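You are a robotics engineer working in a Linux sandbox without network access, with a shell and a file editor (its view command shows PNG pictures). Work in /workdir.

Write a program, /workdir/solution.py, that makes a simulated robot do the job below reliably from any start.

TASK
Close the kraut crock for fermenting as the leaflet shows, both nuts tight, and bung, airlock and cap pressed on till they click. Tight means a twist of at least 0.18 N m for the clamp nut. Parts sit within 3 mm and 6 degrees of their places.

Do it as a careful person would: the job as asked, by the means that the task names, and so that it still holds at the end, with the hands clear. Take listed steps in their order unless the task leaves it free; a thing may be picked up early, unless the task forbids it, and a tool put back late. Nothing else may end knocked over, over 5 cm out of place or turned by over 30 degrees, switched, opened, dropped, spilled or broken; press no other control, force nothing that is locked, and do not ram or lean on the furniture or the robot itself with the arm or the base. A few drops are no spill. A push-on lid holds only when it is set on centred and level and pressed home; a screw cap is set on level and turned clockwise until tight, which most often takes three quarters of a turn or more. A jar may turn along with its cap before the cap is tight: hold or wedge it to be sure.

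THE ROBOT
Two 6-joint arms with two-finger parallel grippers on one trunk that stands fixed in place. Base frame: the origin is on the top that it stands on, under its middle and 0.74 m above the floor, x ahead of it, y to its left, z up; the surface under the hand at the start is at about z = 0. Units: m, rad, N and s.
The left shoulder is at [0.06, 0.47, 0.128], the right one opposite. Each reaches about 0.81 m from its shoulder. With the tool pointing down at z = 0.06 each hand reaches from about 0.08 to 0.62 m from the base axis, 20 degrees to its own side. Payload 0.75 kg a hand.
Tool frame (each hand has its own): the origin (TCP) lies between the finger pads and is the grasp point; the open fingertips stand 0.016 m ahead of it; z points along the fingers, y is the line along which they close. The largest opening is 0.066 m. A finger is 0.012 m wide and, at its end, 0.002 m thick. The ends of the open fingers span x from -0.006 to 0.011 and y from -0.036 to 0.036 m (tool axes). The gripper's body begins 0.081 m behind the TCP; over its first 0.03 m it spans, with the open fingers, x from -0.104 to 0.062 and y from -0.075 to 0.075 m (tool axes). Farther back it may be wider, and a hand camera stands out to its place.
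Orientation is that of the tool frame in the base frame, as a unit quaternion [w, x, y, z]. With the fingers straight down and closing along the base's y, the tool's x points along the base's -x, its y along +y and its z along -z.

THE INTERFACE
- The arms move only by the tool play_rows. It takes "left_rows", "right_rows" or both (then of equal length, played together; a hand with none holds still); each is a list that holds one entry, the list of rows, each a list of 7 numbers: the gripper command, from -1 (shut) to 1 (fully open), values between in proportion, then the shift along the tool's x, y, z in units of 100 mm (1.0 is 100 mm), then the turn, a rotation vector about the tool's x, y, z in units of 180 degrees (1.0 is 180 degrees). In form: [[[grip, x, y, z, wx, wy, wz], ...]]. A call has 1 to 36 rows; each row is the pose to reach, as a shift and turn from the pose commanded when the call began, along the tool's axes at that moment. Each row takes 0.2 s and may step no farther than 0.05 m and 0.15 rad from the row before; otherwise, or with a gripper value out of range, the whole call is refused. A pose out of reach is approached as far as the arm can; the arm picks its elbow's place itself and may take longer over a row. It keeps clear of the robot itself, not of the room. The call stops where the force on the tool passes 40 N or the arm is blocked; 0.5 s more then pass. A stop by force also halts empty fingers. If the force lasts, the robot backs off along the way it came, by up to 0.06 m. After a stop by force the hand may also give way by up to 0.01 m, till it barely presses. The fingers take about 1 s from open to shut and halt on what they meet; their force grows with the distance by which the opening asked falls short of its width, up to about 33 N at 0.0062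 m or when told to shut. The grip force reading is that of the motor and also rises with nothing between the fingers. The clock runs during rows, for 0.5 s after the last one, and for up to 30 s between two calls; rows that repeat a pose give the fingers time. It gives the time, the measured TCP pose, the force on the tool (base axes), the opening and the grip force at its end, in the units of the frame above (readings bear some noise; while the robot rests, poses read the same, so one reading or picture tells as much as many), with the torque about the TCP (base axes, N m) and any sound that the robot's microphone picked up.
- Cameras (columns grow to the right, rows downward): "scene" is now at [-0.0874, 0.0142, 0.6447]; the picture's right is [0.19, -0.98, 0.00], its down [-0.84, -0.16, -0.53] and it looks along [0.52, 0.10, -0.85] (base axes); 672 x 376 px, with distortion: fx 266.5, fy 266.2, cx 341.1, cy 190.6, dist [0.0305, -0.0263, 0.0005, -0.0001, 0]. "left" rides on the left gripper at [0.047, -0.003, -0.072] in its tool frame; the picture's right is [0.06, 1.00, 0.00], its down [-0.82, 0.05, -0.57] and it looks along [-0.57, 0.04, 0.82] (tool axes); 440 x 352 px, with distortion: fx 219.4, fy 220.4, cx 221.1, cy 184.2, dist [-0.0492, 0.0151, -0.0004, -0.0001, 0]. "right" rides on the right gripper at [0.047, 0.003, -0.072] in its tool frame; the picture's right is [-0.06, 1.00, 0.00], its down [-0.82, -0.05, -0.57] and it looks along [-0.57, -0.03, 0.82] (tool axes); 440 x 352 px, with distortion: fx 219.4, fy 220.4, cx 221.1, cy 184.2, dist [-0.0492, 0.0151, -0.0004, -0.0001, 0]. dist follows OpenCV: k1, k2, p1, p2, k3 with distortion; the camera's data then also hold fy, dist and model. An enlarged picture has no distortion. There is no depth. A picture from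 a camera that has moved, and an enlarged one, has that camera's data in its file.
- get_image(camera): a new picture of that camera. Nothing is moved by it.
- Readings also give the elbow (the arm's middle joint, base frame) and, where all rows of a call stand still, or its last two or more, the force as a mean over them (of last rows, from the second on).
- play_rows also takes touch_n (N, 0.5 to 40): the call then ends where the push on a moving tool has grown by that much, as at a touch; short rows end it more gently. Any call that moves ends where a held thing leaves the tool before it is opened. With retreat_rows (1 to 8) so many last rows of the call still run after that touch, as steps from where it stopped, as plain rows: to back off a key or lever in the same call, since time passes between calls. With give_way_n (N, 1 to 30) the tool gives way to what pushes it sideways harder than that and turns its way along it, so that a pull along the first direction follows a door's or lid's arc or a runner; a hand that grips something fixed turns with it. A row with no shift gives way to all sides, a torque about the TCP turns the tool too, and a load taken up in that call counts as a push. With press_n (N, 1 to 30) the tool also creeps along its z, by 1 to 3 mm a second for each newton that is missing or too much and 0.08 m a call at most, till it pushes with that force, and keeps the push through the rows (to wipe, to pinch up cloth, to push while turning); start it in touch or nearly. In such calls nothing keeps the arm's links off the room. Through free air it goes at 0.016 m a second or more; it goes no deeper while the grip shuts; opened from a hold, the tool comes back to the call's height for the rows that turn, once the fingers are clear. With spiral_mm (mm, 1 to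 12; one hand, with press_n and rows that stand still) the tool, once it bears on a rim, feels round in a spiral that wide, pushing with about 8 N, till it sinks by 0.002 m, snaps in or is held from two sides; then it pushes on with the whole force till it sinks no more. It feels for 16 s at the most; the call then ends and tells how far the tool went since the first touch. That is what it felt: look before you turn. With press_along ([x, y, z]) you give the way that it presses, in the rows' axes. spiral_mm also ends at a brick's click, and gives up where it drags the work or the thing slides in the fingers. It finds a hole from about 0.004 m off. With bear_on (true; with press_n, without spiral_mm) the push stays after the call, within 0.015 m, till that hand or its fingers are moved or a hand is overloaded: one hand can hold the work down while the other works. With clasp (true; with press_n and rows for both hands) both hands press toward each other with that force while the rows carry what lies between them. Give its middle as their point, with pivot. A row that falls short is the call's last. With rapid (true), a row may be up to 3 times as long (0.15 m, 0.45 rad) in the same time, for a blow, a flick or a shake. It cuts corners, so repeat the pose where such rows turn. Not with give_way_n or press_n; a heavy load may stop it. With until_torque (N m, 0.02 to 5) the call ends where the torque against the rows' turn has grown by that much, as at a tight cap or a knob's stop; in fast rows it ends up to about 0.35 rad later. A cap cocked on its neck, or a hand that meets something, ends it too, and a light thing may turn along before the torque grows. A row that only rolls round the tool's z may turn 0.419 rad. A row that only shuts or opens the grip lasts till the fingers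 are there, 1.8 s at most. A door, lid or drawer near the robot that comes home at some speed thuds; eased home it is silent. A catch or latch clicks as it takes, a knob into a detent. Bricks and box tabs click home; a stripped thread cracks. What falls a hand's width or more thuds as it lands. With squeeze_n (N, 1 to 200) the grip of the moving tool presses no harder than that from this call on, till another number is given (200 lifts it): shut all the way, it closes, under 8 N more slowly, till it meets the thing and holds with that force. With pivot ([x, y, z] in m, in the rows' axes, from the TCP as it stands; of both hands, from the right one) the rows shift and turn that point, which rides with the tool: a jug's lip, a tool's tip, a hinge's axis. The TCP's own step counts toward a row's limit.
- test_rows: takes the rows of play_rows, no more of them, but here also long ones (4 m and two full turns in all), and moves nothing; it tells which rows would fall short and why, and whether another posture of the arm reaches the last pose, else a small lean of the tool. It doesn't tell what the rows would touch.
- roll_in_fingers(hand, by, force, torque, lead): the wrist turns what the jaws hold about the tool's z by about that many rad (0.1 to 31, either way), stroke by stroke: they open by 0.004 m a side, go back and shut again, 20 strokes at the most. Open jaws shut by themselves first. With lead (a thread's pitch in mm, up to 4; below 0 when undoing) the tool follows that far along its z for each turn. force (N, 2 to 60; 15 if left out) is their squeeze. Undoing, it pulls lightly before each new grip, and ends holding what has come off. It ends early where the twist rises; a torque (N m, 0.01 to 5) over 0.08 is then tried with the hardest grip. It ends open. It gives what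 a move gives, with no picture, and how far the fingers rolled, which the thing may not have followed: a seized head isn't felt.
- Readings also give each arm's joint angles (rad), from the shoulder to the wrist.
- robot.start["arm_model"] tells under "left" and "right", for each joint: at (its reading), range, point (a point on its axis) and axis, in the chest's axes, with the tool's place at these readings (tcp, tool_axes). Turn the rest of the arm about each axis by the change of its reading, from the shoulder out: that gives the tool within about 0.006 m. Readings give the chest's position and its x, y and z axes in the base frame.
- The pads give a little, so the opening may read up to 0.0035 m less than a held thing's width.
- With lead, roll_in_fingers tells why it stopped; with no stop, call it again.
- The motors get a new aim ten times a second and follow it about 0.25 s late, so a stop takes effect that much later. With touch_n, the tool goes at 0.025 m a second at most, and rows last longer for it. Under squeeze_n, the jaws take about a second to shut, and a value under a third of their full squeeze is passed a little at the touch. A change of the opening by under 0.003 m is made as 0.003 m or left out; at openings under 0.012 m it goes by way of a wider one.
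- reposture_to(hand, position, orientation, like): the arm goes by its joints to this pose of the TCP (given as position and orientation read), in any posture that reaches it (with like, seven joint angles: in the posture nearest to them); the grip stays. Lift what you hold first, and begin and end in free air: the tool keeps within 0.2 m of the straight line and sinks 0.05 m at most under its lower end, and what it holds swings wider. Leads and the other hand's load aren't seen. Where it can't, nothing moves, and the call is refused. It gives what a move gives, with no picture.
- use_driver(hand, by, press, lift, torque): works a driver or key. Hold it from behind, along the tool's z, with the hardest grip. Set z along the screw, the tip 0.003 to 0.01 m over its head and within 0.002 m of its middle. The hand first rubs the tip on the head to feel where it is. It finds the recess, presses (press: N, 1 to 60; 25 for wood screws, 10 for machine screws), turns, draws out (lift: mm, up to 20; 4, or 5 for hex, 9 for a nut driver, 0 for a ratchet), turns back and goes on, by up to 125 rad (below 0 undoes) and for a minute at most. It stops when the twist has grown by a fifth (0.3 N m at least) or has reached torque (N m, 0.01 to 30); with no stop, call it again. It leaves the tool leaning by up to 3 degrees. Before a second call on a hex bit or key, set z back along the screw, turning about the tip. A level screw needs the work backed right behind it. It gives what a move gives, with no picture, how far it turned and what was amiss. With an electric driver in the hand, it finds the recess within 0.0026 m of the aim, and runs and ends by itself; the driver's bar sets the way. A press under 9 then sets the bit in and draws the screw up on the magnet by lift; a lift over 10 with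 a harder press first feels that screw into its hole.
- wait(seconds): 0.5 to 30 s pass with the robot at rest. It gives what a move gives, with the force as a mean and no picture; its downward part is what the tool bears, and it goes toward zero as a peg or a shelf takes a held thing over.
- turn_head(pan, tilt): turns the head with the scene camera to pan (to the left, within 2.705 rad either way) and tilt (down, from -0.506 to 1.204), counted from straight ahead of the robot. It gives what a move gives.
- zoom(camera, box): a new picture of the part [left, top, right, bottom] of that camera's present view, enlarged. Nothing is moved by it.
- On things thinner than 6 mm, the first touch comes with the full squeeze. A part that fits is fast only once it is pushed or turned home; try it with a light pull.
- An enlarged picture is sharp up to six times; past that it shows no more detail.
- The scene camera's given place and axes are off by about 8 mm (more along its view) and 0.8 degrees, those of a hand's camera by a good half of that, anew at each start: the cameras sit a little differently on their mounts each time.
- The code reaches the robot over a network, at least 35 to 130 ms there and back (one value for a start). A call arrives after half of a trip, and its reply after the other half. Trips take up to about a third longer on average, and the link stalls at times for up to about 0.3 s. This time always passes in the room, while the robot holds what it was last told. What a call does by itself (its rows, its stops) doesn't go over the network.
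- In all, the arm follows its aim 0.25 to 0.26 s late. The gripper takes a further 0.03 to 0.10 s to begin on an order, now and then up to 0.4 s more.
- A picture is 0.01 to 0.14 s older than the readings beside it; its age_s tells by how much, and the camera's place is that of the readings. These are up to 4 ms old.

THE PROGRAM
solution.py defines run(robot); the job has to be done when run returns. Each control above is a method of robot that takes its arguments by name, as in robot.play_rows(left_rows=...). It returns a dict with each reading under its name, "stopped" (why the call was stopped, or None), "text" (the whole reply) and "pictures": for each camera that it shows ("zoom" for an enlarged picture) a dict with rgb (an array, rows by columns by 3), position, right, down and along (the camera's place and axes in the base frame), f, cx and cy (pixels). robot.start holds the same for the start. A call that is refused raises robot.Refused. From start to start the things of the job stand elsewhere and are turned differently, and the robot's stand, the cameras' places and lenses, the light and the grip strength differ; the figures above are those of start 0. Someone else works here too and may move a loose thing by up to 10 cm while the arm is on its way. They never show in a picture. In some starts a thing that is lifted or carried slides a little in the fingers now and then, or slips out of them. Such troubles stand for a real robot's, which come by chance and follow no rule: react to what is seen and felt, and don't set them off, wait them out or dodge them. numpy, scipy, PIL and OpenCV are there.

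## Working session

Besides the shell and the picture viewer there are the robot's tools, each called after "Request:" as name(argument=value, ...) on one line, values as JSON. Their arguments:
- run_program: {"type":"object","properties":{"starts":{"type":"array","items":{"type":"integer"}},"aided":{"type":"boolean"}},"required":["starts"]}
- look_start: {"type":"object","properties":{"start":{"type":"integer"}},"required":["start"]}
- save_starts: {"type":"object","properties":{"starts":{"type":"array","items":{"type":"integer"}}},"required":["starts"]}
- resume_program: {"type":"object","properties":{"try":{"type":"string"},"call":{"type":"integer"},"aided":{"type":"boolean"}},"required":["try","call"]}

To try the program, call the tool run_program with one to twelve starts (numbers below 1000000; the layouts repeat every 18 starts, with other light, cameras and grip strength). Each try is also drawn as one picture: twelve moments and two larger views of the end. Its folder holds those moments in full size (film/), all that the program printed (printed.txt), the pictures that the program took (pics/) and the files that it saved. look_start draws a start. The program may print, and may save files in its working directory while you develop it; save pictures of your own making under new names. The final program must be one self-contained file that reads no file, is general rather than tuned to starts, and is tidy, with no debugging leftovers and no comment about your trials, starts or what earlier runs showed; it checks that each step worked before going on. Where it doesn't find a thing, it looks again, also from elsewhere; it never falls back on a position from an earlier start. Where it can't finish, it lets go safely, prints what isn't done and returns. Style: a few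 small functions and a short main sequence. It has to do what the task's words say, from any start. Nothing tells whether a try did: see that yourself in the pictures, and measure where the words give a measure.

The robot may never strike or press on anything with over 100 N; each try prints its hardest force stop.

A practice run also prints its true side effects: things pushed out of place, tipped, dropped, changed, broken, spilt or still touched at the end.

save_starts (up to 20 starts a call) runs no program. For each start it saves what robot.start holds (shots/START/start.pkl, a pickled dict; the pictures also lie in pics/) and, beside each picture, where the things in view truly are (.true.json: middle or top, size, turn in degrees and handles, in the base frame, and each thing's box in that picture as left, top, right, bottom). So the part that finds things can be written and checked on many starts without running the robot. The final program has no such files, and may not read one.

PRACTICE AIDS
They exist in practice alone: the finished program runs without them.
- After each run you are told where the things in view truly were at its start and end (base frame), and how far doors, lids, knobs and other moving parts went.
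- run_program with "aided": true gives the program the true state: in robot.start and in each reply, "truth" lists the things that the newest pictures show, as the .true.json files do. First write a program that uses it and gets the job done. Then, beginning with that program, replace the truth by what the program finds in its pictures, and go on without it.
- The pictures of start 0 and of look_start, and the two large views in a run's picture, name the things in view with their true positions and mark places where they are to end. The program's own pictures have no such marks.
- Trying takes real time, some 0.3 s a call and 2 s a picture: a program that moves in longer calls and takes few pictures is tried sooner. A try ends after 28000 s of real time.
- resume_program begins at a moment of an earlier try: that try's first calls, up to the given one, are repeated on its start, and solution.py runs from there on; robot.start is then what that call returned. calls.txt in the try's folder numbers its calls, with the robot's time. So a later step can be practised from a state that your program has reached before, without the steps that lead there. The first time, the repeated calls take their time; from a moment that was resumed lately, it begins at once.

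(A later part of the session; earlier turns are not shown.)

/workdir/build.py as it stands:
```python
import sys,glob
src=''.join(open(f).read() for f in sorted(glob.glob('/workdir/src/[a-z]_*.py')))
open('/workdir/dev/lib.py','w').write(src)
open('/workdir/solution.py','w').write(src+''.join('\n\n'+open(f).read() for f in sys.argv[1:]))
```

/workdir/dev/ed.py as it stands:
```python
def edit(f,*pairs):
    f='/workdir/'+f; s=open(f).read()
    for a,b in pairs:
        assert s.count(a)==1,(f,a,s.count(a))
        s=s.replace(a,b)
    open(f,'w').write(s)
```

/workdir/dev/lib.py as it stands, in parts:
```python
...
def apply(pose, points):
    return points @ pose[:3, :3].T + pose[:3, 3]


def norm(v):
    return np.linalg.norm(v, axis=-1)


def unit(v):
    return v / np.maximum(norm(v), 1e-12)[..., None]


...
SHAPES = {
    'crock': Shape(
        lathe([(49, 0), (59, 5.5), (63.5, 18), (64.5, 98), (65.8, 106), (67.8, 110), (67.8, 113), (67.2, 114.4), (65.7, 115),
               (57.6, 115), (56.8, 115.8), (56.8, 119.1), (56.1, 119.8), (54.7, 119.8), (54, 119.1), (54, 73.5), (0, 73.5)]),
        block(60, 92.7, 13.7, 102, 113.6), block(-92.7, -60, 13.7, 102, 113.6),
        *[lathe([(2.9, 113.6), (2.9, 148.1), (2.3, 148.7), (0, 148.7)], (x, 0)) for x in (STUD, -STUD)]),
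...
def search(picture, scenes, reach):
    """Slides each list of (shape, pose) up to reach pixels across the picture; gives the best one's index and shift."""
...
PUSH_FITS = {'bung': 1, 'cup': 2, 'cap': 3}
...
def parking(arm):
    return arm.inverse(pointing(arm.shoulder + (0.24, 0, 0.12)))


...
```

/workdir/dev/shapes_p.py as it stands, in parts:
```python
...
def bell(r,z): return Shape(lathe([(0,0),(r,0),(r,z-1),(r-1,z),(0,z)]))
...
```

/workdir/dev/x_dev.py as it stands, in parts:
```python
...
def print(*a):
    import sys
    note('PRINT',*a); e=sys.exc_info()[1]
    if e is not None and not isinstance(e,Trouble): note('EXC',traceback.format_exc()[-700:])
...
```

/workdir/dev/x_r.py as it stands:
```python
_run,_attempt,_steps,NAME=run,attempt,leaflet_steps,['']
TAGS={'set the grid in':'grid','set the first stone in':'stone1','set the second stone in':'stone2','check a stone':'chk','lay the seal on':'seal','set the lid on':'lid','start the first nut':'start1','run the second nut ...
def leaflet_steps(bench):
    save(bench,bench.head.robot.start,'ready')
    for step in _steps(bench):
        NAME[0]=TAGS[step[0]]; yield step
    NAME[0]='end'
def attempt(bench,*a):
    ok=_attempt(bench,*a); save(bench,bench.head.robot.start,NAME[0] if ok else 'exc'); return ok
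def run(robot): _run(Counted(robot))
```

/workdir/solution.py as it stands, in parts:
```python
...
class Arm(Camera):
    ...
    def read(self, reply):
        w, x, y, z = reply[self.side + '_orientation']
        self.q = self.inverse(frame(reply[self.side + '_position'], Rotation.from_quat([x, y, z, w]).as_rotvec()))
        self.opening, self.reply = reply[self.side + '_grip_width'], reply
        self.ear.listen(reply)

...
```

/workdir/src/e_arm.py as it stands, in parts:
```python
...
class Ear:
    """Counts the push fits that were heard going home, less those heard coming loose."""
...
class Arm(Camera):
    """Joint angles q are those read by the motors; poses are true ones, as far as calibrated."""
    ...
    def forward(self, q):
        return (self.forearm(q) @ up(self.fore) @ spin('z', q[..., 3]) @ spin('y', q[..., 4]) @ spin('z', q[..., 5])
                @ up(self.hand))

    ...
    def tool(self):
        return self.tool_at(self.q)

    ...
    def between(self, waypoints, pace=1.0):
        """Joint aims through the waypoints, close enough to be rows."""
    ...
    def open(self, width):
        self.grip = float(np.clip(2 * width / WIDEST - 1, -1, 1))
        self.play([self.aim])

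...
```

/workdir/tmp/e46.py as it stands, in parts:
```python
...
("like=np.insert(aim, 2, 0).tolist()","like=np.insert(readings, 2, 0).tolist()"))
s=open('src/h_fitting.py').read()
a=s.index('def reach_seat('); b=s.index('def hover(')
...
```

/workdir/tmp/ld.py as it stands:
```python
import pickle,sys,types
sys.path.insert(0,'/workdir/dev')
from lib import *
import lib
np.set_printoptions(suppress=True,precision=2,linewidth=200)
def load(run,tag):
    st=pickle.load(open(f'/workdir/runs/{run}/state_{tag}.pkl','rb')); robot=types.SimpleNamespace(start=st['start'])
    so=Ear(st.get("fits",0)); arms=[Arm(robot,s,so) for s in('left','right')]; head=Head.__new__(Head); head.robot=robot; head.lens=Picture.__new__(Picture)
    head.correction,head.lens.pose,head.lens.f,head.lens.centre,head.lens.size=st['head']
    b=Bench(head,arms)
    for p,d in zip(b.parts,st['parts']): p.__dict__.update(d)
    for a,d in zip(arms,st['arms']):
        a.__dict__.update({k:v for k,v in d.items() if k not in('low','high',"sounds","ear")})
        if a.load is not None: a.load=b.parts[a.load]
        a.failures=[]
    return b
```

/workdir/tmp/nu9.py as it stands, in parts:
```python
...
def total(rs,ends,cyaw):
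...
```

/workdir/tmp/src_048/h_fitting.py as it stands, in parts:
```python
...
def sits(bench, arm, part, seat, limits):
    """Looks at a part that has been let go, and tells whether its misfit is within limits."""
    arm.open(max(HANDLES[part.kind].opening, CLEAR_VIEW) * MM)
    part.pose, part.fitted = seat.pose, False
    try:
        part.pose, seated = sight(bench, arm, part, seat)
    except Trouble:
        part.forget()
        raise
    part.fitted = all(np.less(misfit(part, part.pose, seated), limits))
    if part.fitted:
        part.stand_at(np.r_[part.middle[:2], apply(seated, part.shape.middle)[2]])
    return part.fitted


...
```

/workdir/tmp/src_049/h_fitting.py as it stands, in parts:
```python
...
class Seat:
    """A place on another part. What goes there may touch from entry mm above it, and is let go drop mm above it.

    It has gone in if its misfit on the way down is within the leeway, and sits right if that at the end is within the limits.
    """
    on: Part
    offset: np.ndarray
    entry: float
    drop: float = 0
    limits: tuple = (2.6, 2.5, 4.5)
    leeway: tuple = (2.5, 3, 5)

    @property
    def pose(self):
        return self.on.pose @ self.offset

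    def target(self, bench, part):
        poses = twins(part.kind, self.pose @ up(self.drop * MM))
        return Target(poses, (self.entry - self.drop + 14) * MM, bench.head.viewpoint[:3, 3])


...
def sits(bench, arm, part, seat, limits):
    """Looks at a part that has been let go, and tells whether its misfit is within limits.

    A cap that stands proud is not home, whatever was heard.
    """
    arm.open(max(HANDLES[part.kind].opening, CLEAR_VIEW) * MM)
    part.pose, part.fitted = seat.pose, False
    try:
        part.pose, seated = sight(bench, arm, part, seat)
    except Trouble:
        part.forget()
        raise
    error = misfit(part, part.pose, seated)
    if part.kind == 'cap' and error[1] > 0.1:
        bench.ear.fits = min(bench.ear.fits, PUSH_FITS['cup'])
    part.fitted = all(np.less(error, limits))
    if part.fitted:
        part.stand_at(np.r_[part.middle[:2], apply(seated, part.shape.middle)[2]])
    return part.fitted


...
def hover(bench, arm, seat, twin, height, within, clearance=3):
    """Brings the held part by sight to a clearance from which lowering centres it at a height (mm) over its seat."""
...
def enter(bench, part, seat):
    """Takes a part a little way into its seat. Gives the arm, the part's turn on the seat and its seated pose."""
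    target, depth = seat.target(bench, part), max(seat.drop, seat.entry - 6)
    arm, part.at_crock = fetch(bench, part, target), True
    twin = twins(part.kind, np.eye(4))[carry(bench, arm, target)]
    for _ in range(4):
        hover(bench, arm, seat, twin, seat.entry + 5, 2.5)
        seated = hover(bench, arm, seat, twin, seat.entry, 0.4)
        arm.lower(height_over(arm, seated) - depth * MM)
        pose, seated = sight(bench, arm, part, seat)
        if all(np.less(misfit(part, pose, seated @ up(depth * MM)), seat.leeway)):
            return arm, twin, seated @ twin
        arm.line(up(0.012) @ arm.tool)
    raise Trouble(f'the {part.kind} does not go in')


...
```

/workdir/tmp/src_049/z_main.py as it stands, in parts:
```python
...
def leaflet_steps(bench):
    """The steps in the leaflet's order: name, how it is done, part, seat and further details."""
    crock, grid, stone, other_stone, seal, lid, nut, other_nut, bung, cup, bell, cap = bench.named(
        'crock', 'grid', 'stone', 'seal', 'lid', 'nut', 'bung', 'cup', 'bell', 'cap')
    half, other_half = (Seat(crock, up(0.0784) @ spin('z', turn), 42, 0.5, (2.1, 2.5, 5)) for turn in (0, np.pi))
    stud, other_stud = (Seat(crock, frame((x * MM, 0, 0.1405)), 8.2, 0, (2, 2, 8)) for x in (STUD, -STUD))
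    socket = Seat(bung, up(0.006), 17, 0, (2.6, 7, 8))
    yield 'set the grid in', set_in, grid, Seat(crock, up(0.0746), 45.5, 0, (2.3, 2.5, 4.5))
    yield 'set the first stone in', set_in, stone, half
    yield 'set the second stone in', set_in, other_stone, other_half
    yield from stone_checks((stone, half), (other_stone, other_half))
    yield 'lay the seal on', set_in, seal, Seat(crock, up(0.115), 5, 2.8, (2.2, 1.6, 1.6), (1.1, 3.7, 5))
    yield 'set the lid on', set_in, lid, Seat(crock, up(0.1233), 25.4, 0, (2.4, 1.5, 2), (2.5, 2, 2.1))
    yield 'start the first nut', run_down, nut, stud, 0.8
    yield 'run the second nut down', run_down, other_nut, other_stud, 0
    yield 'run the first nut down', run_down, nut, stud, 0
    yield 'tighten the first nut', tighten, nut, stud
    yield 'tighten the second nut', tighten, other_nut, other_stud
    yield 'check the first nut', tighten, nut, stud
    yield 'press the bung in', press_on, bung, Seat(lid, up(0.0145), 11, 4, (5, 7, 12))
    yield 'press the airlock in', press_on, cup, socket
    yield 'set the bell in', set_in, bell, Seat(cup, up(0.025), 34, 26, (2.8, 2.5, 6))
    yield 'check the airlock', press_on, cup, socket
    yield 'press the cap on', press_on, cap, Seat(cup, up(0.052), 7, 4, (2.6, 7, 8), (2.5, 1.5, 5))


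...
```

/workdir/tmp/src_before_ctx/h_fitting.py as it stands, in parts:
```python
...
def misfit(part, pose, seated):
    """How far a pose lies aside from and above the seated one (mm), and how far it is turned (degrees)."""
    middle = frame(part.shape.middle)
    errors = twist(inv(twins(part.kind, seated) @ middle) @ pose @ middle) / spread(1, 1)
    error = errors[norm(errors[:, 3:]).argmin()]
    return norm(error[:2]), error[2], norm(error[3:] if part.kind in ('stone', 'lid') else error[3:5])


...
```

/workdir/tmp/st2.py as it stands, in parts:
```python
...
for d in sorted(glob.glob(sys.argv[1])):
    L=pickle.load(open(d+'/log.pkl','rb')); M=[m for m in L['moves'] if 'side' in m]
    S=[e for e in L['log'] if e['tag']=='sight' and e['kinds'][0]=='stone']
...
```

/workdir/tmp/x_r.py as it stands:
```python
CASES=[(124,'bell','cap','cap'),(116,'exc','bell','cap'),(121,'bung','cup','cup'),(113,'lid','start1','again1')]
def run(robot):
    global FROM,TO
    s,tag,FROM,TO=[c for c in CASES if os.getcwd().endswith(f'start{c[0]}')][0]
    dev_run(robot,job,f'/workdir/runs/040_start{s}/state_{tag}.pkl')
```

Request:
save_starts(starts=[540,541,542,543,544,545,546,547,548,549,550,551,552,553,554,555,556,557,558,559])

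```text
shots/540: start.pkl, pics/000_scene.true.json, pics/000_right.true.json, pics/000_left.true.json
shots/541: start.pkl, pics/000_scene.true.json, pics/000_right.true.json, pics/000_left.true.json
shots/542: start.pkl, pics/000_scene.true.json, pics/000_right.true.json, pics/000_left.true.json
shots/543: start.pkl, pics/000_scene.true.json, pics/000_right.true.json, pics/000_left.true.json
shots/544: start.pkl, pics/000_scene.true.json, pics/000_right.true.json, pics/000_left.true.json
shots/545: start.pkl, pics/000_scene.true.json, pics/000_right.true.json, pics/000_left.true.json
shots/546: start.pkl, pics/000_scene.true.json, pics/000_right.true.json, pics/000_left.true.json
shots/547: start.pkl, pics/000_scene.true.json, pics/000_right.true.json, pics/000_left.true.json
shots/548: start.pkl, pics/000_scene.true.json, pics/000_right.true.json, pics/000_left.true.json
shots/549: start.pkl, pics/000_scene.true.json, pics/000_right.true.json, pics/000_left.true.json
shots/550: start.pkl, pics/000_scene.true.json, pics/000_right.true.json, pics/000_left.true.json
shots/551: start.pkl, pics/000_scene.true.json, pics/000_right.true.json, pics/000_left.true.json
shots/552: start.pkl, pics/000_scene.true.json, pics/000_right.true.json, pics/000_left.true.json
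shots/553: start.pkl, pics/000_scene.true.json, pics/000_right.true.json, pics/000_left.true.json
shots/554: start.pkl, pics/000_scene.true.json, pics/000_right.true.json, pics/000_left.true.json
shots/555: start.pkl, pics/000_scene.true.json, pics/000_right.true.json, pics/000_left.true.json
shots/556: start.pkl, pics/000_scene.true.json, pics/000_right.true.json, pics/000_left.true.json
shots/557: start.pkl, pics/000_scene.true.json, pics/000_right.true.json, pics/000_left.true.json
shots/558: start.pkl, pics/000_scene.true.json, pics/000_right.true.json, pics/000_left.true.json
shots/559: start.pkl, pics/000_scene.true.json, pics/000_right.true.json, pics/000_left.true.json
```

```bash
cd /workdir && cat > tmp/p52.py <<'E'
import sys,glob,os; sys.path.insert(0,'tmp')
from ld import *
np.set_printoptions(precision=3)
Q=[];R=[]
for f in sorted(glob.glob('shots/*/start.pkl'))+sorted(glob.glob('runs/04[4689]_start*/state_ready.pkl')):
    st=pickle.load(open(f,'rb')); st=st['start'] if 'parts' in st else st
    for s in('left','right'):
        a=Arm(types.SimpleNamespace(start=st),s,Ear()); j=np.delete(st[s+'_joint angles'],2)*(-a.sign,1,1,-a.sign,1,-a.sign)
        path=np.array(a.between([a.q,parking(a)],.5)); T=a.forward(path)
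        Q.append(a.q); R.append([a.crook,abs(j-a.q).max(),T[:,2,3].min(),a.tool[0,3],a.tool[1,3]*a.sign,a.tool[2,3],T[:,0,3].max(),*a.mount[:3,3],*a.shoulder*(1,a.sign,1),st[s+'_grip_width']])
        if R[-1][1]>.02 or abs(a.crook-.196)>.002 or R[-1][2]<.2: print(f,s,a.q,j,np.array(R[-1]))
Q,R=np.array(Q),np.array(R); print(len(Q)); print(Q.min(0),Q.max(0)); print(R.min(0)); print(R.max(0))
E
python3 tmp/p52.py
```

```text
252
[-1.101 -0.344  0.237 -0.004  1.638 -1.1  ] [1.091 0.787 1.622 0.004 2.131 1.089]
[ 0.196  0.001  0.248  0.261  0.019  0.248  0.302  0.046 -0.004 -0.072  0.06   0.47   0.128  0.066]
[ 0.196  0.011  0.248  0.418  0.471  0.351  0.42   0.049  0.004 -0.069  0.06   0.47   0.128  0.066]
```

Request:
resume_program(try="049_start184", call=1701, aided=true)

```text
start 184: the program ran to its end; ended at 3149 s after 38 calls; force stops 0; side effects: kc cap is still touched; picture: runs/053_start184/film.png
truly, at the start (base frame, m): kraut crock middle [0.329, 0.05, 0.075], turned 158.0 degrees; pressing grid middle [0.234, 0.246, 0.019], turned 35.0 degrees; weight stone middle [0.454, 0.256, 0.016], turned 120.0 degrees; weight stone middle [0.502, 0.06, 0.016], turned -87.0 degrees; rubber seal middle [0.273, 0.46, 0.004], turned 23.0 degrees; crock lid middle [0.431, -0.269, 0.013], turned -85.0 degrees; airlock bell middle [0.505, -0.039, 0.015], turned -140.0 degrees; clamp nut middle [0.126, -0.105, 0.008], turned -167.0 degrees; clamp nut middle [0.139, -0.169, 0.008], turned -48.0 degrees; rubber bung middle [0.403, -0.085, 0.012], turned -113.0 degrees; airlock cup middle [0.23, -0.425, 0.017], turned 87.0 degrees; dust cap middle [0.198, -0.296, 0.006], turned -91.0 degrees; airlock holder middle [0.235, -0.17, 0.012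], turned -90.0 degrees; kraut crock leaflet middle [0.644, 0.0, 0.133], turned -90.0 degrees
truly, at the end (base frame, m): kraut crock middle [0.333, 0.053, 0.075], turned 159.0 degrees; pressing grid middle [0.332, 0.053, 0.094], turned 24.0 degrees; weight stone middle [0.322, 0.026, 0.094], turned 159.0 degrees; weight stone middle [0.344, 0.08, 0.094], turned -21.0 degrees; rubber seal middle [0.333, 0.053, 0.119], turned -38.0 degrees; crock lid middle [0.333, 0.054, 0.136], turned 158.0 degrees; airlock bell middle [0.335, 0.056, 0.183], turned 38.0 degrees; clamp nut middle [0.258, 0.083, 0.142], turned 139.0 degrees; clamp nut middle [0.407, 0.024, 0.142], turned -177.0 degrees; rubber bung middle [0.333, 0.054, 0.149], turned -96.0 degrees; airlock cup middle [0.333, 0.054, 0.173], turned -85.0 degrees; dust cap middle [0.333, 0.055, 0.213], turned -103.0 degrees; airlock holder middle [0.235, -0.17, 0.012], turned -90.0 degrees; kraut crock leaflet middle [0.644, 0.0, 0.133], turned -90.0 degrees
```

```bash
cd /workdir && cat runs/053_start184/notes.txt | cut -c1-220
```

```text
[1624]  sight cap l 0.83 0.89 own 0.95/1.00 [ -0.4  -0.9 201.8] true [ -0.6  -1.3 201. ] 0 mis [0.5 0.5 0.2] trim [-0.8 -0.   0.2]
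[1625] before [('bell', 183.0), ('bung', 149.0), ('cup', 173.0), ('cap', 201.0)] tool z 260.1 Fz -2.9 w 0.05
[1639] gripped [('bell', 183.0), ('bung', 149.0), ('cup', 173.0), ('cap', 201.0)] tool z 213.7 Fz -3.5 w 0.04
[1641] lift 1 [('bell', 183.0), ('bung', 149.0), ('cup', 173.0), ('cap', 201.0)] tool z 213.7 Fz -0.2 w 0.04
[1643] lift 2 [('bell', 183.0), ('bung', 149.0), ('cup', 173.0), ('cap', 201.0)] tool z 213.7 Fz -4.5 w 0.04
[1645] lift 3 [('bell', 183.0), ('bung', 149.0), ('cup', 173.0), ('cap', 201.0)] tool z 213.7 Fz -9.5 w 0.04
[1647] lift 4 [('bell', 183.0), ('bung', 149.0), ('cup', 173.0), ('cap', 201.0)] tool z 213.6 Fz -6.9 w 0.04
[1648] SOUND heard: pop
[1649] lift 6 [('bell', 183.0), ('bung', 149.0), ('cup', 173.0), ('cap', 206.0)] tool z 218.8 Fz -9.2 w 0.04
[1651] lift 8 [('bell', 183.0), ('bung', 149.0), ('cup', 173.0), ('cap', 207.0)] tool z 219.7 Fz -2.0 w 0.04
[1653] lift 10 [('bell', 183.0), ('bung', 149.0), ('cup', 173.0), ('cap', 208.0)] tool z 220.5 Fz -6.5 w 0.04
[1655] lift 13 [('bell', 183.0), ('bung', 149.0), ('cup', 173.0), ('cap', 213.0)] tool z 225.5 Fz -7.2 w 0.04
[1657] lift 16 [('bell', 183.0), ('bung', 149.0), ('cup', 173.0), ('cap', 213.0)] tool z 225.7 Fz -6.8 w 0.04
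```

```bash
cd /workdir && python3 - <<'E'
import sys; sys.path.insert(0,'dev'); from ed import edit
edit('src/h_fitting.py',('''    """Looks at a part that has been let go, and tells whether its misfit is within limits.

    A cap that stands proud is not home, whatever was heard.
    """''','''    """Looks at a part that has been let go, and tells whether its misfit is within limits."""'''),
("""    error = misfit(part, part.pose, seated)
    if part.kind == 'cap' and error[1] > 0.1:
        bench.ear.fits = min(bench.ear.fits, PUSH_FITS['cup'])
    part.fitted = all(np.less(error, limits))
""","""    part.fitted = all(np.less(misfit(part, part.pose, seated), limits))
"""))
E
for d in runs/04[89]_start*; do echo -n "${d:5} "; grep 'sight bell' $d/notes.txt | sed -E 's/.*own [^ ]+ \[([^]]*)\] mis \[([^]]*)\].*/\1 \2/' | awk '{printf "(%s,%s z%s m%s t%s) ",$1,$2,$5,$4,$6}' | rev | cut -c1-120 | rev; echo; done
```

```text
048_start168 
048_start169 
048_start170 
048_start171 
048_start172 
048_start173 
048_start174 
048_start175 
048_start176 
048_start177 
048_start178 
048_start179 
049_start180 
049_start181 
049_start182 
049_start183 
049_start184 
049_start185 
049_start186 
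049_start187 
049_start188 
049_start189 
049_start190 
049_start191 bash: rev: command not found
bash: rev: command not found
bash: rev: command not found
bash: rev: command not found
bash: rev: command not found
bash: rev: command not found
bash: rev: command not found
bash: rev: command not found
bash: rev: command not found
bash: rev: command not found
bash: rev: command not found
bash: rev: command not found
bash: rev: command not found
bash: rev: command not found
bash: rev: command not found
bash: rev: command not found
bash: rev: command not found
bash: rev: command not found
bash: rev: command not found
bash: rev: command not found
bash: rev: command not found
bash: rev: command not found
bash: rev: command not found
bash: rev: command not found
bash: rev: command not found
bash: rev: command not found
bash: rev: command not found
bash: rev: command not found
bash: rev: command not found
bash: rev: command not found
bash: rev: command not found
bash: rev: command not found
bash: rev: command not found
bash: rev: command not found
bash: rev: command not found
bash: rev: command not found
bash: rev: command not found
bash: rev: command not found
bash: rev: command not found
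bash: rev: command not found
bash: rev: command not found
bash: rev: command not found
bash: rev: command not found
bash: rev: command not found
bash: rev: command not found
bash: rev: command not found
bash: rev: command not found
bash: rev: command not found
```

```bash
cd /workdir && cat > tmp/b1.py <<'E'
import re,glob,numpy as np
for d in sorted(glob.glob('runs/04[4689]_start*')):
    o=[]
    for l in open(d+'/notes.txt'):
        m=re.search(r'sight bell.*own (\S+) \[([^\]]*)\].*mis \[([^\]]*)\]',l)
        if m:
            p=np.array(m[2].split(),float); e=np.array(m[3].split(),float); o.append('(%.1f,%.1f z%.1f m%.1f t%.1f)'%(p[0],p[1],e[1],e[0],e[2]))
    print(d[5:],*o[-3:])
E
python3 tmp/b1.py; ls tmp/*.png dev/*.png 2>/dev/null | head -20
```

```text
044_start126 (-0.3,-0.7 z44.3 m0.4 t0.2) (-1.8,-1.1 z28.2 m1.2 t1.0) (-0.8,-1.1 z-0.1 m0.6 t0.2)
044_start129 (-0.3,-1.3 z38.1 m0.6 t0.3) (-1.5,-2.1 z24.2 m1.3 t1.0) (-2.2,-2.5 z-0.2 m2.0 t0.6)
044_start130 (0.8,-0.4 z44.1 m1.7 t0.1) (-2.0,1.2 z28.3 m1.7 t0.6) (-2.1,1.8 z-0.0 m2.2 t0.3)
044_start131 (0.8,0.9 z39.3 m0.8 t0.4) (1.2,0.2 z24.7 m0.5 t0.9) (0.9,0.5 z-0.1 m0.5 t0.4)
044_start132 (0.4,-0.9 z42.1 m0.9 t0.1) (-0.2,-0.4 z27.4 m0.4 t0.5) (-1.3,-0.3 z-0.1 m1.4 t0.3)
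044_start134 (-0.7,1.5 z44.5 m1.7 t0.5) (2.2,0.1 z25.4 m1.5 t0.7) (2.9,0.5 z-0.1 m2.3 t0.5)
044_start136 (-0.1,-1.2 z40.9 m0.6 t0.7) (-1.0,-0.4 z28.2 m0.7 t0.7) (-0.5,-0.8 z-0.1 m0.4 t0.2)
044_start137 (-0.5,0.4 z41.6 m0.2 t0.5) (-1.1,0.5 z25.4 m0.8 t1.4) (-1.4,0.8 z-0.1 m1.1 t0.3)
044_start138 (-0.3,0.8 z42.2 m0.7 t0.6) (-3.0,0.9 z24.3 m2.1 t0.7) (-2.0,1.0 z-0.1 m1.3 t0.1)
044_start139 (-0.4,-0.6 z37.2 m0.4 t0.3) (-1.6,-1.4 z28.2 m1.0 t0.7) (-1.7,-1.5 z-0.0 m1.1 t0.2)
044_start142 (-0.5,-0.6 z41.8 m1.1 t0.7) (2.1,-2.0 z24.6 m1.9 t0.4) (2.5,-2.2 z-0.2 m2.4 t0.5)
044_start143 (0.5,-0.8 z41.9 m0.3 t0.6) (1.7,-1.2 z27.5 m1.2 t0.2) (2.2,-2.1 z-0.1 m2.1 t0.1)
046_start156
046_start157
046_start158 (1.0,1.1 z37.2 m0.5 t0.6) (1.9,0.8 z27.5 m0.8 t1.0) (3.4,0.6 z-0.1 m2.1 t0.5)
046_start159 (1.0,0.4 z39.0 m0.6 t0.3) (1.5,0.1 z28.4 m0.5 t1.2) (1.7,-0.2 z0.0 m0.8 t0.3)
046_start160 (-0.6,0.5 z42.1 m1.2 t0.3) (0.4,0.7 z28.0 m0.6 t0.8) (1.3,-0.7 z-0.0 m1.9 t0.9)
046_start161
046_start162 (-1.8,0.1 z43.0 m1.1 t0.7) (-1.3,-1.6 z28.1 m1.3 t0.4) (-1.9,-2.0 z-0.0 m1.9 t0.1)
046_start163 (-1.1,-1.1 z42.1 m0.7 t0.3) (-0.2,-2.1 z23.4 m1.0 t1.5) (-0.5,-2.0 z-0.3 m1.0 t0.2)
046_start164 (-0.9,-0.2 z46.7 m0.4 t0.5) (-2.8,-0.9 z28.8 m2.4 t0.5) (-1.1,-0.3 z-0.1 m0.7 t0.3)
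046_start165 (-1.1,-0.8 z42.3 m1.3 t0.3) (-1.3,-1.1 z26.9 m1.3 t0.4) (1.7,-0.6 z-0.0 m1.7 t0.4)
046_start166 (-0.0,1.8 z42.4 m1.3 t0.5) (-1.4,0.5 z28.3 m0.9 t0.7) (-2.5,0.7 z0.1 m2.0 t0.8)
046_start167 (0.5,1.6 z41.4 m1.5 t0.5) (0.8,0.8 z25.9 m0.8 t1.0) (1.7,0.4 z-0.1 m1.1 t0.3)
048_start168 (0.1,1.2 z38.1 m1.4 t0.3) (-0.9,-1.3 z28.9 m1.5 t0.3) (0.9,-1.4 z-0.1 m2.5 t0.6)
048_start169 (0.1,0.0 z41.9 m0.8 t0.2) (2.4,-1.2 z25.7 m2.0 t1.3) (2.6,-1.4 z-0.2 m2.4 t0.6)
048_start170 (1.5,0.9 z46.0 m1.2 t0.5) (2.2,-1.3 z25.5 m1.6 t1.1) (3.0,-1.6 z-0.0 m2.4 t0.3)
048_start171 (-0.9,-0.3 z41.2 m0.5 t0.5) (-1.9,-1.8 z26.3 m1.6 t0.6) (-1.8,-1.6 z-0.0 m1.5 t0.6)
048_start172 (-1.3,0.3 z40.9 m0.3 t0.3) (-1.8,0.8 z24.4 m1.0 t1.5) (-2.3,1.1 z-0.1 m1.6 t0.2)
048_start173 (-1.4,0.7 z43.5 m1.1 t0.5) (-1.7,-1.0 z26.0 m1.7 t0.7) (-0.9,-1.9 z-0.1 m2.2 t0.4)
048_start174 (0.7,1.1 z40.5 m1.8 t0.2) (-1.8,0.7 z26.6 m1.1 t0.9) (-2.6,1.4 z-0.1 m2.2 t0.3)
048_start175 (-0.9,0.1 z42.0 m0.3 t0.2) (-0.4,-0.4 z27.7 m0.4 t1.2) (-2.2,1.4 z-0.1 m2.1 t0.2)
048_start176 (-0.8,0.4 z42.2 m0.8 t0.3) (-0.4,-0.5 z26.6 m0.6 t0.9) (0.4,-0.3 z-0.0 m1.4 t0.1)
048_start177 (0.1,-0.1 z43.2 m1.0 t0.3) (0.9,-0.8 z27.5 m0.4 t0.7) (0.4,-0.3 z-0.1 m0.5 t0.3)
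048_start178 (0.3,1.3 z37.0 m0.7 t0.3) (0.3,-0.7 z28.4 m1.3 t0.9) (1.1,-0.3 z-0.1 m1.4 t0.4)
048_start179 (0.9,-0.4 z42.3 m0.3 t0.4) (2.2,-1.6 z26.6 m1.5 t0.8) (3.2,-1.8 z0.0 m2.5 t0.4)
049_start180 (0.8,-0.5 z44.0 m0.7 t0.6) (-1.2,-1.7 z29.5 m1.9 t0.4) (-1.6,-1.9 z-0.1 m2.3 t0.2)
049_start181 (-1.7,-0.7 z42.4 m1.0 t0.2) (-1.2,-0.6 z27.8 m0.6 t0.2) (-2.0,-1.2 z-0.2 m1.1 t0.3)
049_start182 (0.4,0.6 z41.4 m0.7 t0.3) (-0.5,-1.0 z28.6 m1.1 t0.5) (-1.2,-0.6 z-0.1 m1.4 t0.6)
049_start183 (-1.6,-0.9 z41.5 m0.7 t0.1) (-0.8,-0.7 z23.7 m0.2 t1.0) (-0.2,1.6 z-0.1 m2.5 t0.7)
049_start184 (0.8,-1.6 z37.2 m1.3 t0.1) (-1.3,-0.6 z25.2 m1.1 t0.9) (-0.8,-3.2 z0.0 m2.6 t0.7)
049_start185
049_start186 (-0.7,-0.4 z41.4 m0.1 t0.1) (-2.1,-1.3 z26.0 m1.8 t0.4) (-2.1,-1.9 z-0.2 m2.2 t0.4)
049_start187 (-1.2,-0.2 z43.2 m1.9 t0.3) (1.4,-1.1 z27.5 m1.0 t0.5) (1.7,-1.5 z-0.1 m1.7 t0.2)
049_start188 (0.5,0.2 z37.7 m0.7 t0.6) (1.3,-0.2 z25.6 m0.2 t0.9) (1.7,-0.2 z0.1 m0.6 t0.3)
049_start189 (-0.3,-0.1 z36.9 m0.4 t0.3) (-1.6,-1.5 z24.8 m1.5 t1.0) (-2.3,-1.8 z-0.0 m2.2 t0.2)
049_start190 (-0.4,1.0 z41.6 m0.8 t0.6) (-2.5,0.4 z28.8 m1.6 t0.3) (-2.4,-0.0 z-0.2 m1.5 t0.6)
049_start191 (-0.0,1.6 z40.6 m1.2 t0.2) (-0.6,0.2 z27.1 m1.3 t0.9) (-1.3,-0.4 z-0.1 m2.3 t0.3)
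tmp/a.png
tmp/b.png
```

```bash
cd /workdir && cat > tmp/b2.py <<'E'
import sys,re,glob,os; sys.path.insert(0,'tmp')
from ld import *
np.set_printoptions(precision=1)
kind=sys.argv[1]; R=[]
for d in sorted(glob.glob('runs/04[4689]_start*')):
    L=pickle.load(open(d+'/log.pkl','rb')); M=[m for m in L['moves'] if 'side' in m]
    S=[e for e in L['log'] if e['tag']=='sight' and e['kinds'][0]==kind][1::2]
    if len(S)<3: continue
    o=[]
    for f in S[-2:]:
        m=[m for m in M if m['call']<f['call']][-1]; sh=np.array([.06,.47*(1 if m['side']=='left' else -1),0])
        on=f['poses'][f['kinds'].index('cup')]; c=apply(on,np.array([0,0,.04])); p=apply(f['poses'][0],SHAPES[kind].middle)
        r=unit((c-sh)*(1,1,0)); t=np.cross((0,0,1),r); o+=[(p-c)@r*1e3,(p-c)@t*1e3]
    R.append(o); print(d[5:],np.array(o),'lever %.2f'%norm((c-sh)[:2]))
R=np.array(R); print(R.mean(0),R.std(0),(R[:,2:]-R[:,:2]).std(0))
E
python3 tmp/b2.py bell | tail -14
```

```text
048_start178 [ 1.  -0.8  1.4 -0.1] lever 0.50
048_start179 [ 1.5 -0.3  2.5 -0.1] lever 0.54
049_start180 [ 1.9 -0.   2.3 -0.1] lever 0.43
049_start181 [-0.  -0.5  1.  -0.6] lever 0.54
049_start182 [ 1.   0.4  1.4 -0.3] lever 0.54
049_start183 [-0.2  0.  -2.3 -1. ] lever 0.52
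049_start184 [ 1.   0.6 -1.   2.4] lever 0.50
049_start186 [ 1.8 -0.5  2.2 -0. ] lever 0.55
049_start187 [ 1.  -0.1  1.7 -0. ] lever 0.44
049_start188 [ 0.2 -0.   0.5  0.3] lever 0.53
049_start189 [ 1.5 -0.   2.2 -0.3] lever 0.51
049_start190 [ 1.6 -0.4  1.5  0.1] lever 0.48
049_start191 [ 1.3 -0.3  2.3 -0.3] lever 0.47
[ 1.  -0.   1.2  0. ] [0.6 0.5 1.  0.9] [0.9 0.8]
```

```bash
cd /workdir && python3 - <<'E'
import sys; sys.path.insert(0,'dev'); from ed import edit
edit('src/h_fitting.py',("""    It has gone in if its misfit on the way down is within the leeway, and sits right if that at the end is within the limits.
""","""    It has gone in if its misfit on the way down is within the leeway, and sits right if that at the end is within the limits.
    It comes down on an arc, which is centred lead mm below the entry.
"""),
("""    drop: float = 0
    limits: tuple = (2.6, 2.5, 4.5)
    leeway: tuple = (2.5, 3, 5)
""","""    drop: float
    limits: tuple
    leeway: tuple = (2.5, 3, 5)
    lead: float = 0
"""),
("hover(bench, arm, seat, twin, seat.entry, 0.4)","hover(bench, arm, seat, twin, seat.entry - seat.lead, 0.4, 3 + seat.lead)"))
edit('src/z_main.py',("34, 26, (2.8, 2.5, 6))","34, 26, (2.8, 2.5, 6), lead=5)"))
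E
python3 build.py; python3 - <<'E'
import ast,collections,re
s=open('/workdir/solution.py').read(); t=ast.parse(s)
defs=set()
for n in ast.walk(t):
    if isinstance(n,(ast.FunctionDef,ast.ClassDef)): defs.add(n.name)
    elif isinstance(n,ast.Name) and isinstance(n.ctx,ast.Store): defs.add(n.id)
    elif isinstance(n,ast.Attribute) and isinstance(n.ctx,ast.Store): defs.add(n.attr)
uses=collections.Counter()
for n in ast.walk(t):
    if isinstance(n,ast.Name) and isinstance(n.ctx,ast.Load): uses[n.id]+=1
    elif isinstance(n,ast.Attribute) and isinstance(n.ctx,ast.Load): uses[n.attr]+=1
print('unused',[d for d in defs if not uses[d]])
for f in ast.walk(t):
    if isinstance(f,ast.FunctionDef):
        loads={n.id for n in ast.walk(f) if isinstance(n,ast.Name) and isinstance(n.ctx,ast.Load)}
        st={n.id for n in ast.walk(f) if isinstance(n,ast.Name) and isinstance(n.ctx,ast.Store)}|{a.arg for a in f.args.args}
        u=st-loads-{'_','self'}
        if u: print(f.name,u)
print(sorted([(f.end_lineno-f.lineno+1,f.name) for f in ast.walk(t) if isinstance(f,ast.FunctionDef)])[-8:], max(map(len,s.split('\n'))), s.count('\n'))
E
```

```text
unused ['_', '__init__', 'run']
[(20, 'search'), (20, 'travel'), (21, 'calibrate_joints'), (22, 'turn_nut'), (24, 'leaflet_steps'), (24, 'pick'), (29, 'fit'), (57, 'sight')] 142 1934
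```

```bash
cd /workdir && python3 build.py dev/x_dev.py dev/x_r.py; cat tmp/nu9.py; for d in runs/049_start*; do echo -n "${d:9} "; awk '/saved run1/{f=1} /saved again1/{f=0} f' $d/notes.txt | grep -E 'turns|saved|stroke' | awk '/stroke/{printf "[lean %.0f] ",$5} /turns/{a=b;b=c;c=$7;t=$5} /saved tight/{printf "%s: %s %s %s | ",t,a,b,c} END{printf "%s: %s %s %s\n",t,a,b,c}'; done
```

```text
import sys,re,json; sys.path.insert(0,'tmp')
from ld import *
def total(rs,ends,cyaw):
    s=int(rs.split('start')[1])%18
    th=json.load(open(f'shots/{s}/pics/000_scene.true.json'))['things']
    nuts=[[np.array(t['centre']),spin('z',t['yaw']*DEG)[:3,:3],None] for t in th if 'nut' in t['name']]
    M=[m for m in pickle.load(open(f'runs/{rs}/log.pkl','rb'))['moves'] if 'side' in m]; N=open(f'runs/{rs}/notes.txt').read()
    for c in map(int,re.findall(r'\[(\d+)\] picked nut',N)):
        before=[m for m in M if m['call']<c]; g=[m for m in before if 'squeeze_n' in m['opt']][-1]; side=g['side']
        r=[m for m in M if m['call']>c and m['side']==side and m['reply'][side+'_grip_width']>.035][0]
        n=min(nuts,key=lambda n:norm(n[0]-g['tool'][:3,3]))
        if norm(n[0]-g['tool'][:3,3])>.04: continue
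        n[1]=r['tool'][:3,:3]@g['tool'][:3,:3].T@n[1]; n[0]=apply(r['tool'],PAD); n[2]=r['call']
    for n in sorted(nuts,key=lambda n:n[2] or 0):
        if n[2] is None: continue
        first=n[2]<int(re.search(r'\[(\d+)\] == saved start1',N)[1])
        cp=load(rs,'lid' if first else 'start1').crock.pose; cy=np.arctan2(cp[1,0],cp[0,0])/DEG
        e=min(ends,key=lambda e:norm(np.array(e[:2])-n[0][:2]))
        dc=(cyaw-cy+90)%180-90
        print(rs,'first' if first else 'second','over 6 turns by %.0f'%((np.arctan2(n[1][1,0],n[1][0,0])/DEG+dc-e[2]+180)%360-180))
D={168:([(.487,.033,16),(.499,.192,77)],86),169:([(.294,.158,-149),(.453,.149,119)],-3),170:([(.404,.007,131),(.403,-.153,173)],-90),171:([(.384,.155,157),(.384,-.005,85)],-90),
172:([(.46,.091,-97),(.359,.215,-35)],129),173:([(.354,.165,179),(.351,.006,-127)],-91),174:([(.492,.123,-42),(.336,.157,28)],-12),175:([(.401,.122,62),(.402,-.038,176)],-90),
176:([(.295,-.063,-167),(.451,-.027,173)],13),177:([(.391,.067,-26),(.373,-.092,-48)],-96),178:([(.376,-.007,63),(.373,-.167,-178)],-91),179:([(.319,-.062,57),(.318,.098,130)],-90)}
if __name__=='__main__':
    for s,(e,c) in D.items(): total(f'048_start{s}',e,c)
start180 [lean 0] 6.37: 0.38,0.23 0.36,0.28 0.36,0.31 | [lean 0] 6.38: 0.34,0.32 0.31,0.29 0.33,0.28 | [lean 0] 6.48: 0.34,0.36 0.30,0.34 0.33,0.32
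start181 [lean 0] 6.36: 0.30,0.25 0.33,0.24 0.32,0.26 | [lean 25] 6.44: 0.21,0.11 0.28,0.15 0.35,0.17 | [lean 0] 6.47: 0.32,0.35 0.26,0.36 0.26,0.36
start182 [lean 0] 6.36: 0.29,0.24 0.32,0.26 0.32,0.27 | [lean 5] 6.38: 0.24,0.25 0.20,0.24 0.27,0.27 | [lean 0] 6.47: 0.31,0.39 0.25,0.41 0.35,0.40
start183 [lean 0] 6.36: 0.29,0.33 0.30,0.36 0.30,0.38 | [lean 15] 6.36: 0.21,0.22 0.24,0.21 0.24,0.26 | [lean 0] 6.47: 0.39,0.24 0.32,0.18 0.39,0.38
start184 [lean 0] 6.36: 0.25,0.30 0.34,0.27 0.33,0.25 | [lean 15] 6.37: 0.31,0.20 0.27,0.23 0.24,0.23 | [lean 0] 6.48: 0.20,0.28 0.26,0.27 0.22,0.33
start185 :   
start186 [lean 0] 6.35: 0.42,0.43 0.39,0.46 0.42,0.43 | [lean 30] 6.36: 0.12,0.21 0.15,0.19 0.19,0.14 | [lean 0] 6.46: 0.42,0.34 0.45,0.34 0.46,0.32
start187 [lean 0] 6.40: 0.33,0.31 0.33,0.35 0.25,0.36 | [lean 0] 6.37: 0.32,0.29 0.30,0.29 0.31,0.33 | [lean 0] 6.51: 0.46,0.35 0.41,0.28 0.37,0.24
start188 [lean 20] 6.37: 0.16,0.20 0.21,0.26 0.23,0.22 | [lean 0] 6.36: 0.28,0.31 0.32,0.33 0.29,0.37 | [lean 20] 6.52: 0.28,0.22 0.28,0.25 0.24,0.22
start189 [lean 0] 6.38: 0.34,0.24 0.35,0.28 0.32,0.29 | [lean 15] 6.35: 0.17,0.20 0.25,0.25 0.32,0.21 | [lean 0] 6.49: 0.33,0.28 0.32,0.30 0.32,0.35
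start190 [lean 0] 6.39: 0.35,0.22 0.36,0.21 0.34,0.25 | [lean 10] 6.39: 0.29,0.20 0.34,0.23 0.30,0.24 | [lean 0] 6.50: 0.27,0.31 0.33,0.30 0.30,0.30
start191 [lean 0] 6.36: 0.33,0.25 0.31,0.31 0.32,0.33 | [lean 10] 6.36: 0.14,0.36 0.16,0.28 0.23,0.33 | [lean 0] 6.47: 0.37,0.32 0.32,0.33 0.29,0.36
```

```bash
cd /workdir && cat > tmp/nu10.py <<'E'
import sys; sys.path.insert(0,'tmp')
from nu9 import *
D={180:([(.319,.191,-118),(.275,.037,-151)],-106),181:([(.453,.015,-156),(.46,.175,46)],88),182:([(.367,.13,39),(.365,-.03,-168)],-91),183:([(.389,-.012,146),(.419,.145,-158)],-101),
184:([(.258,.083,140),(.407,.025,-176)],159),186:([(.488,.03,166),(.488,.19,68)],90),187:([(.292,.155,-126),(.452,.152,-9)],-1),188:([(.403,.007,140),(.405,-.153,159)],-89),
189:([(.389,.152,146),(.366,-.007,73)],-98),190:([(.36,.216,173),(.459,.09,-21)],129),191:([(.353,.165,-174),(.349,.006,-98)],-92)}
for s,(e,c) in D.items(): total(f'049_start{s}',e,c)
E
python3 tmp/nu10.py | awk '{printf "%s %s %s; ",substr($1,10),$2,$7}'; echo; python3 tmp/nu9.py | awk '{printf "%s %s %s; ",substr($1,10),$2,$7}'
```

```text
180 first 59; 180 second 79; 181 first 47; 181 second 53; 182 first 50; 182 second 55; 183 first 66; 183 second 49; 184 first 102; 186 first 66; 186 second 44; 187 first 114; 187 second 67; 188 first 67; 188 second 92; 189 first 57; 189 second 50; 190 first 52; 190 second 50; 191 first 52; 191 second 50; 
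168 first 43; 168 second -170; 169 first 64; 169 second 88; 170 first 75; 170 second 88; 171 first 44; 171 second 45; 172 first 94; 172 second 52; 173 first 71; 173 second 79; 174 first 104; 174 second 34; 175 second 48; 176 first 55; 176 second 48; 177 first 55; 177 second 55; 178 first -163; 178 second -5; 179 first 66; 179 second 52; 
```

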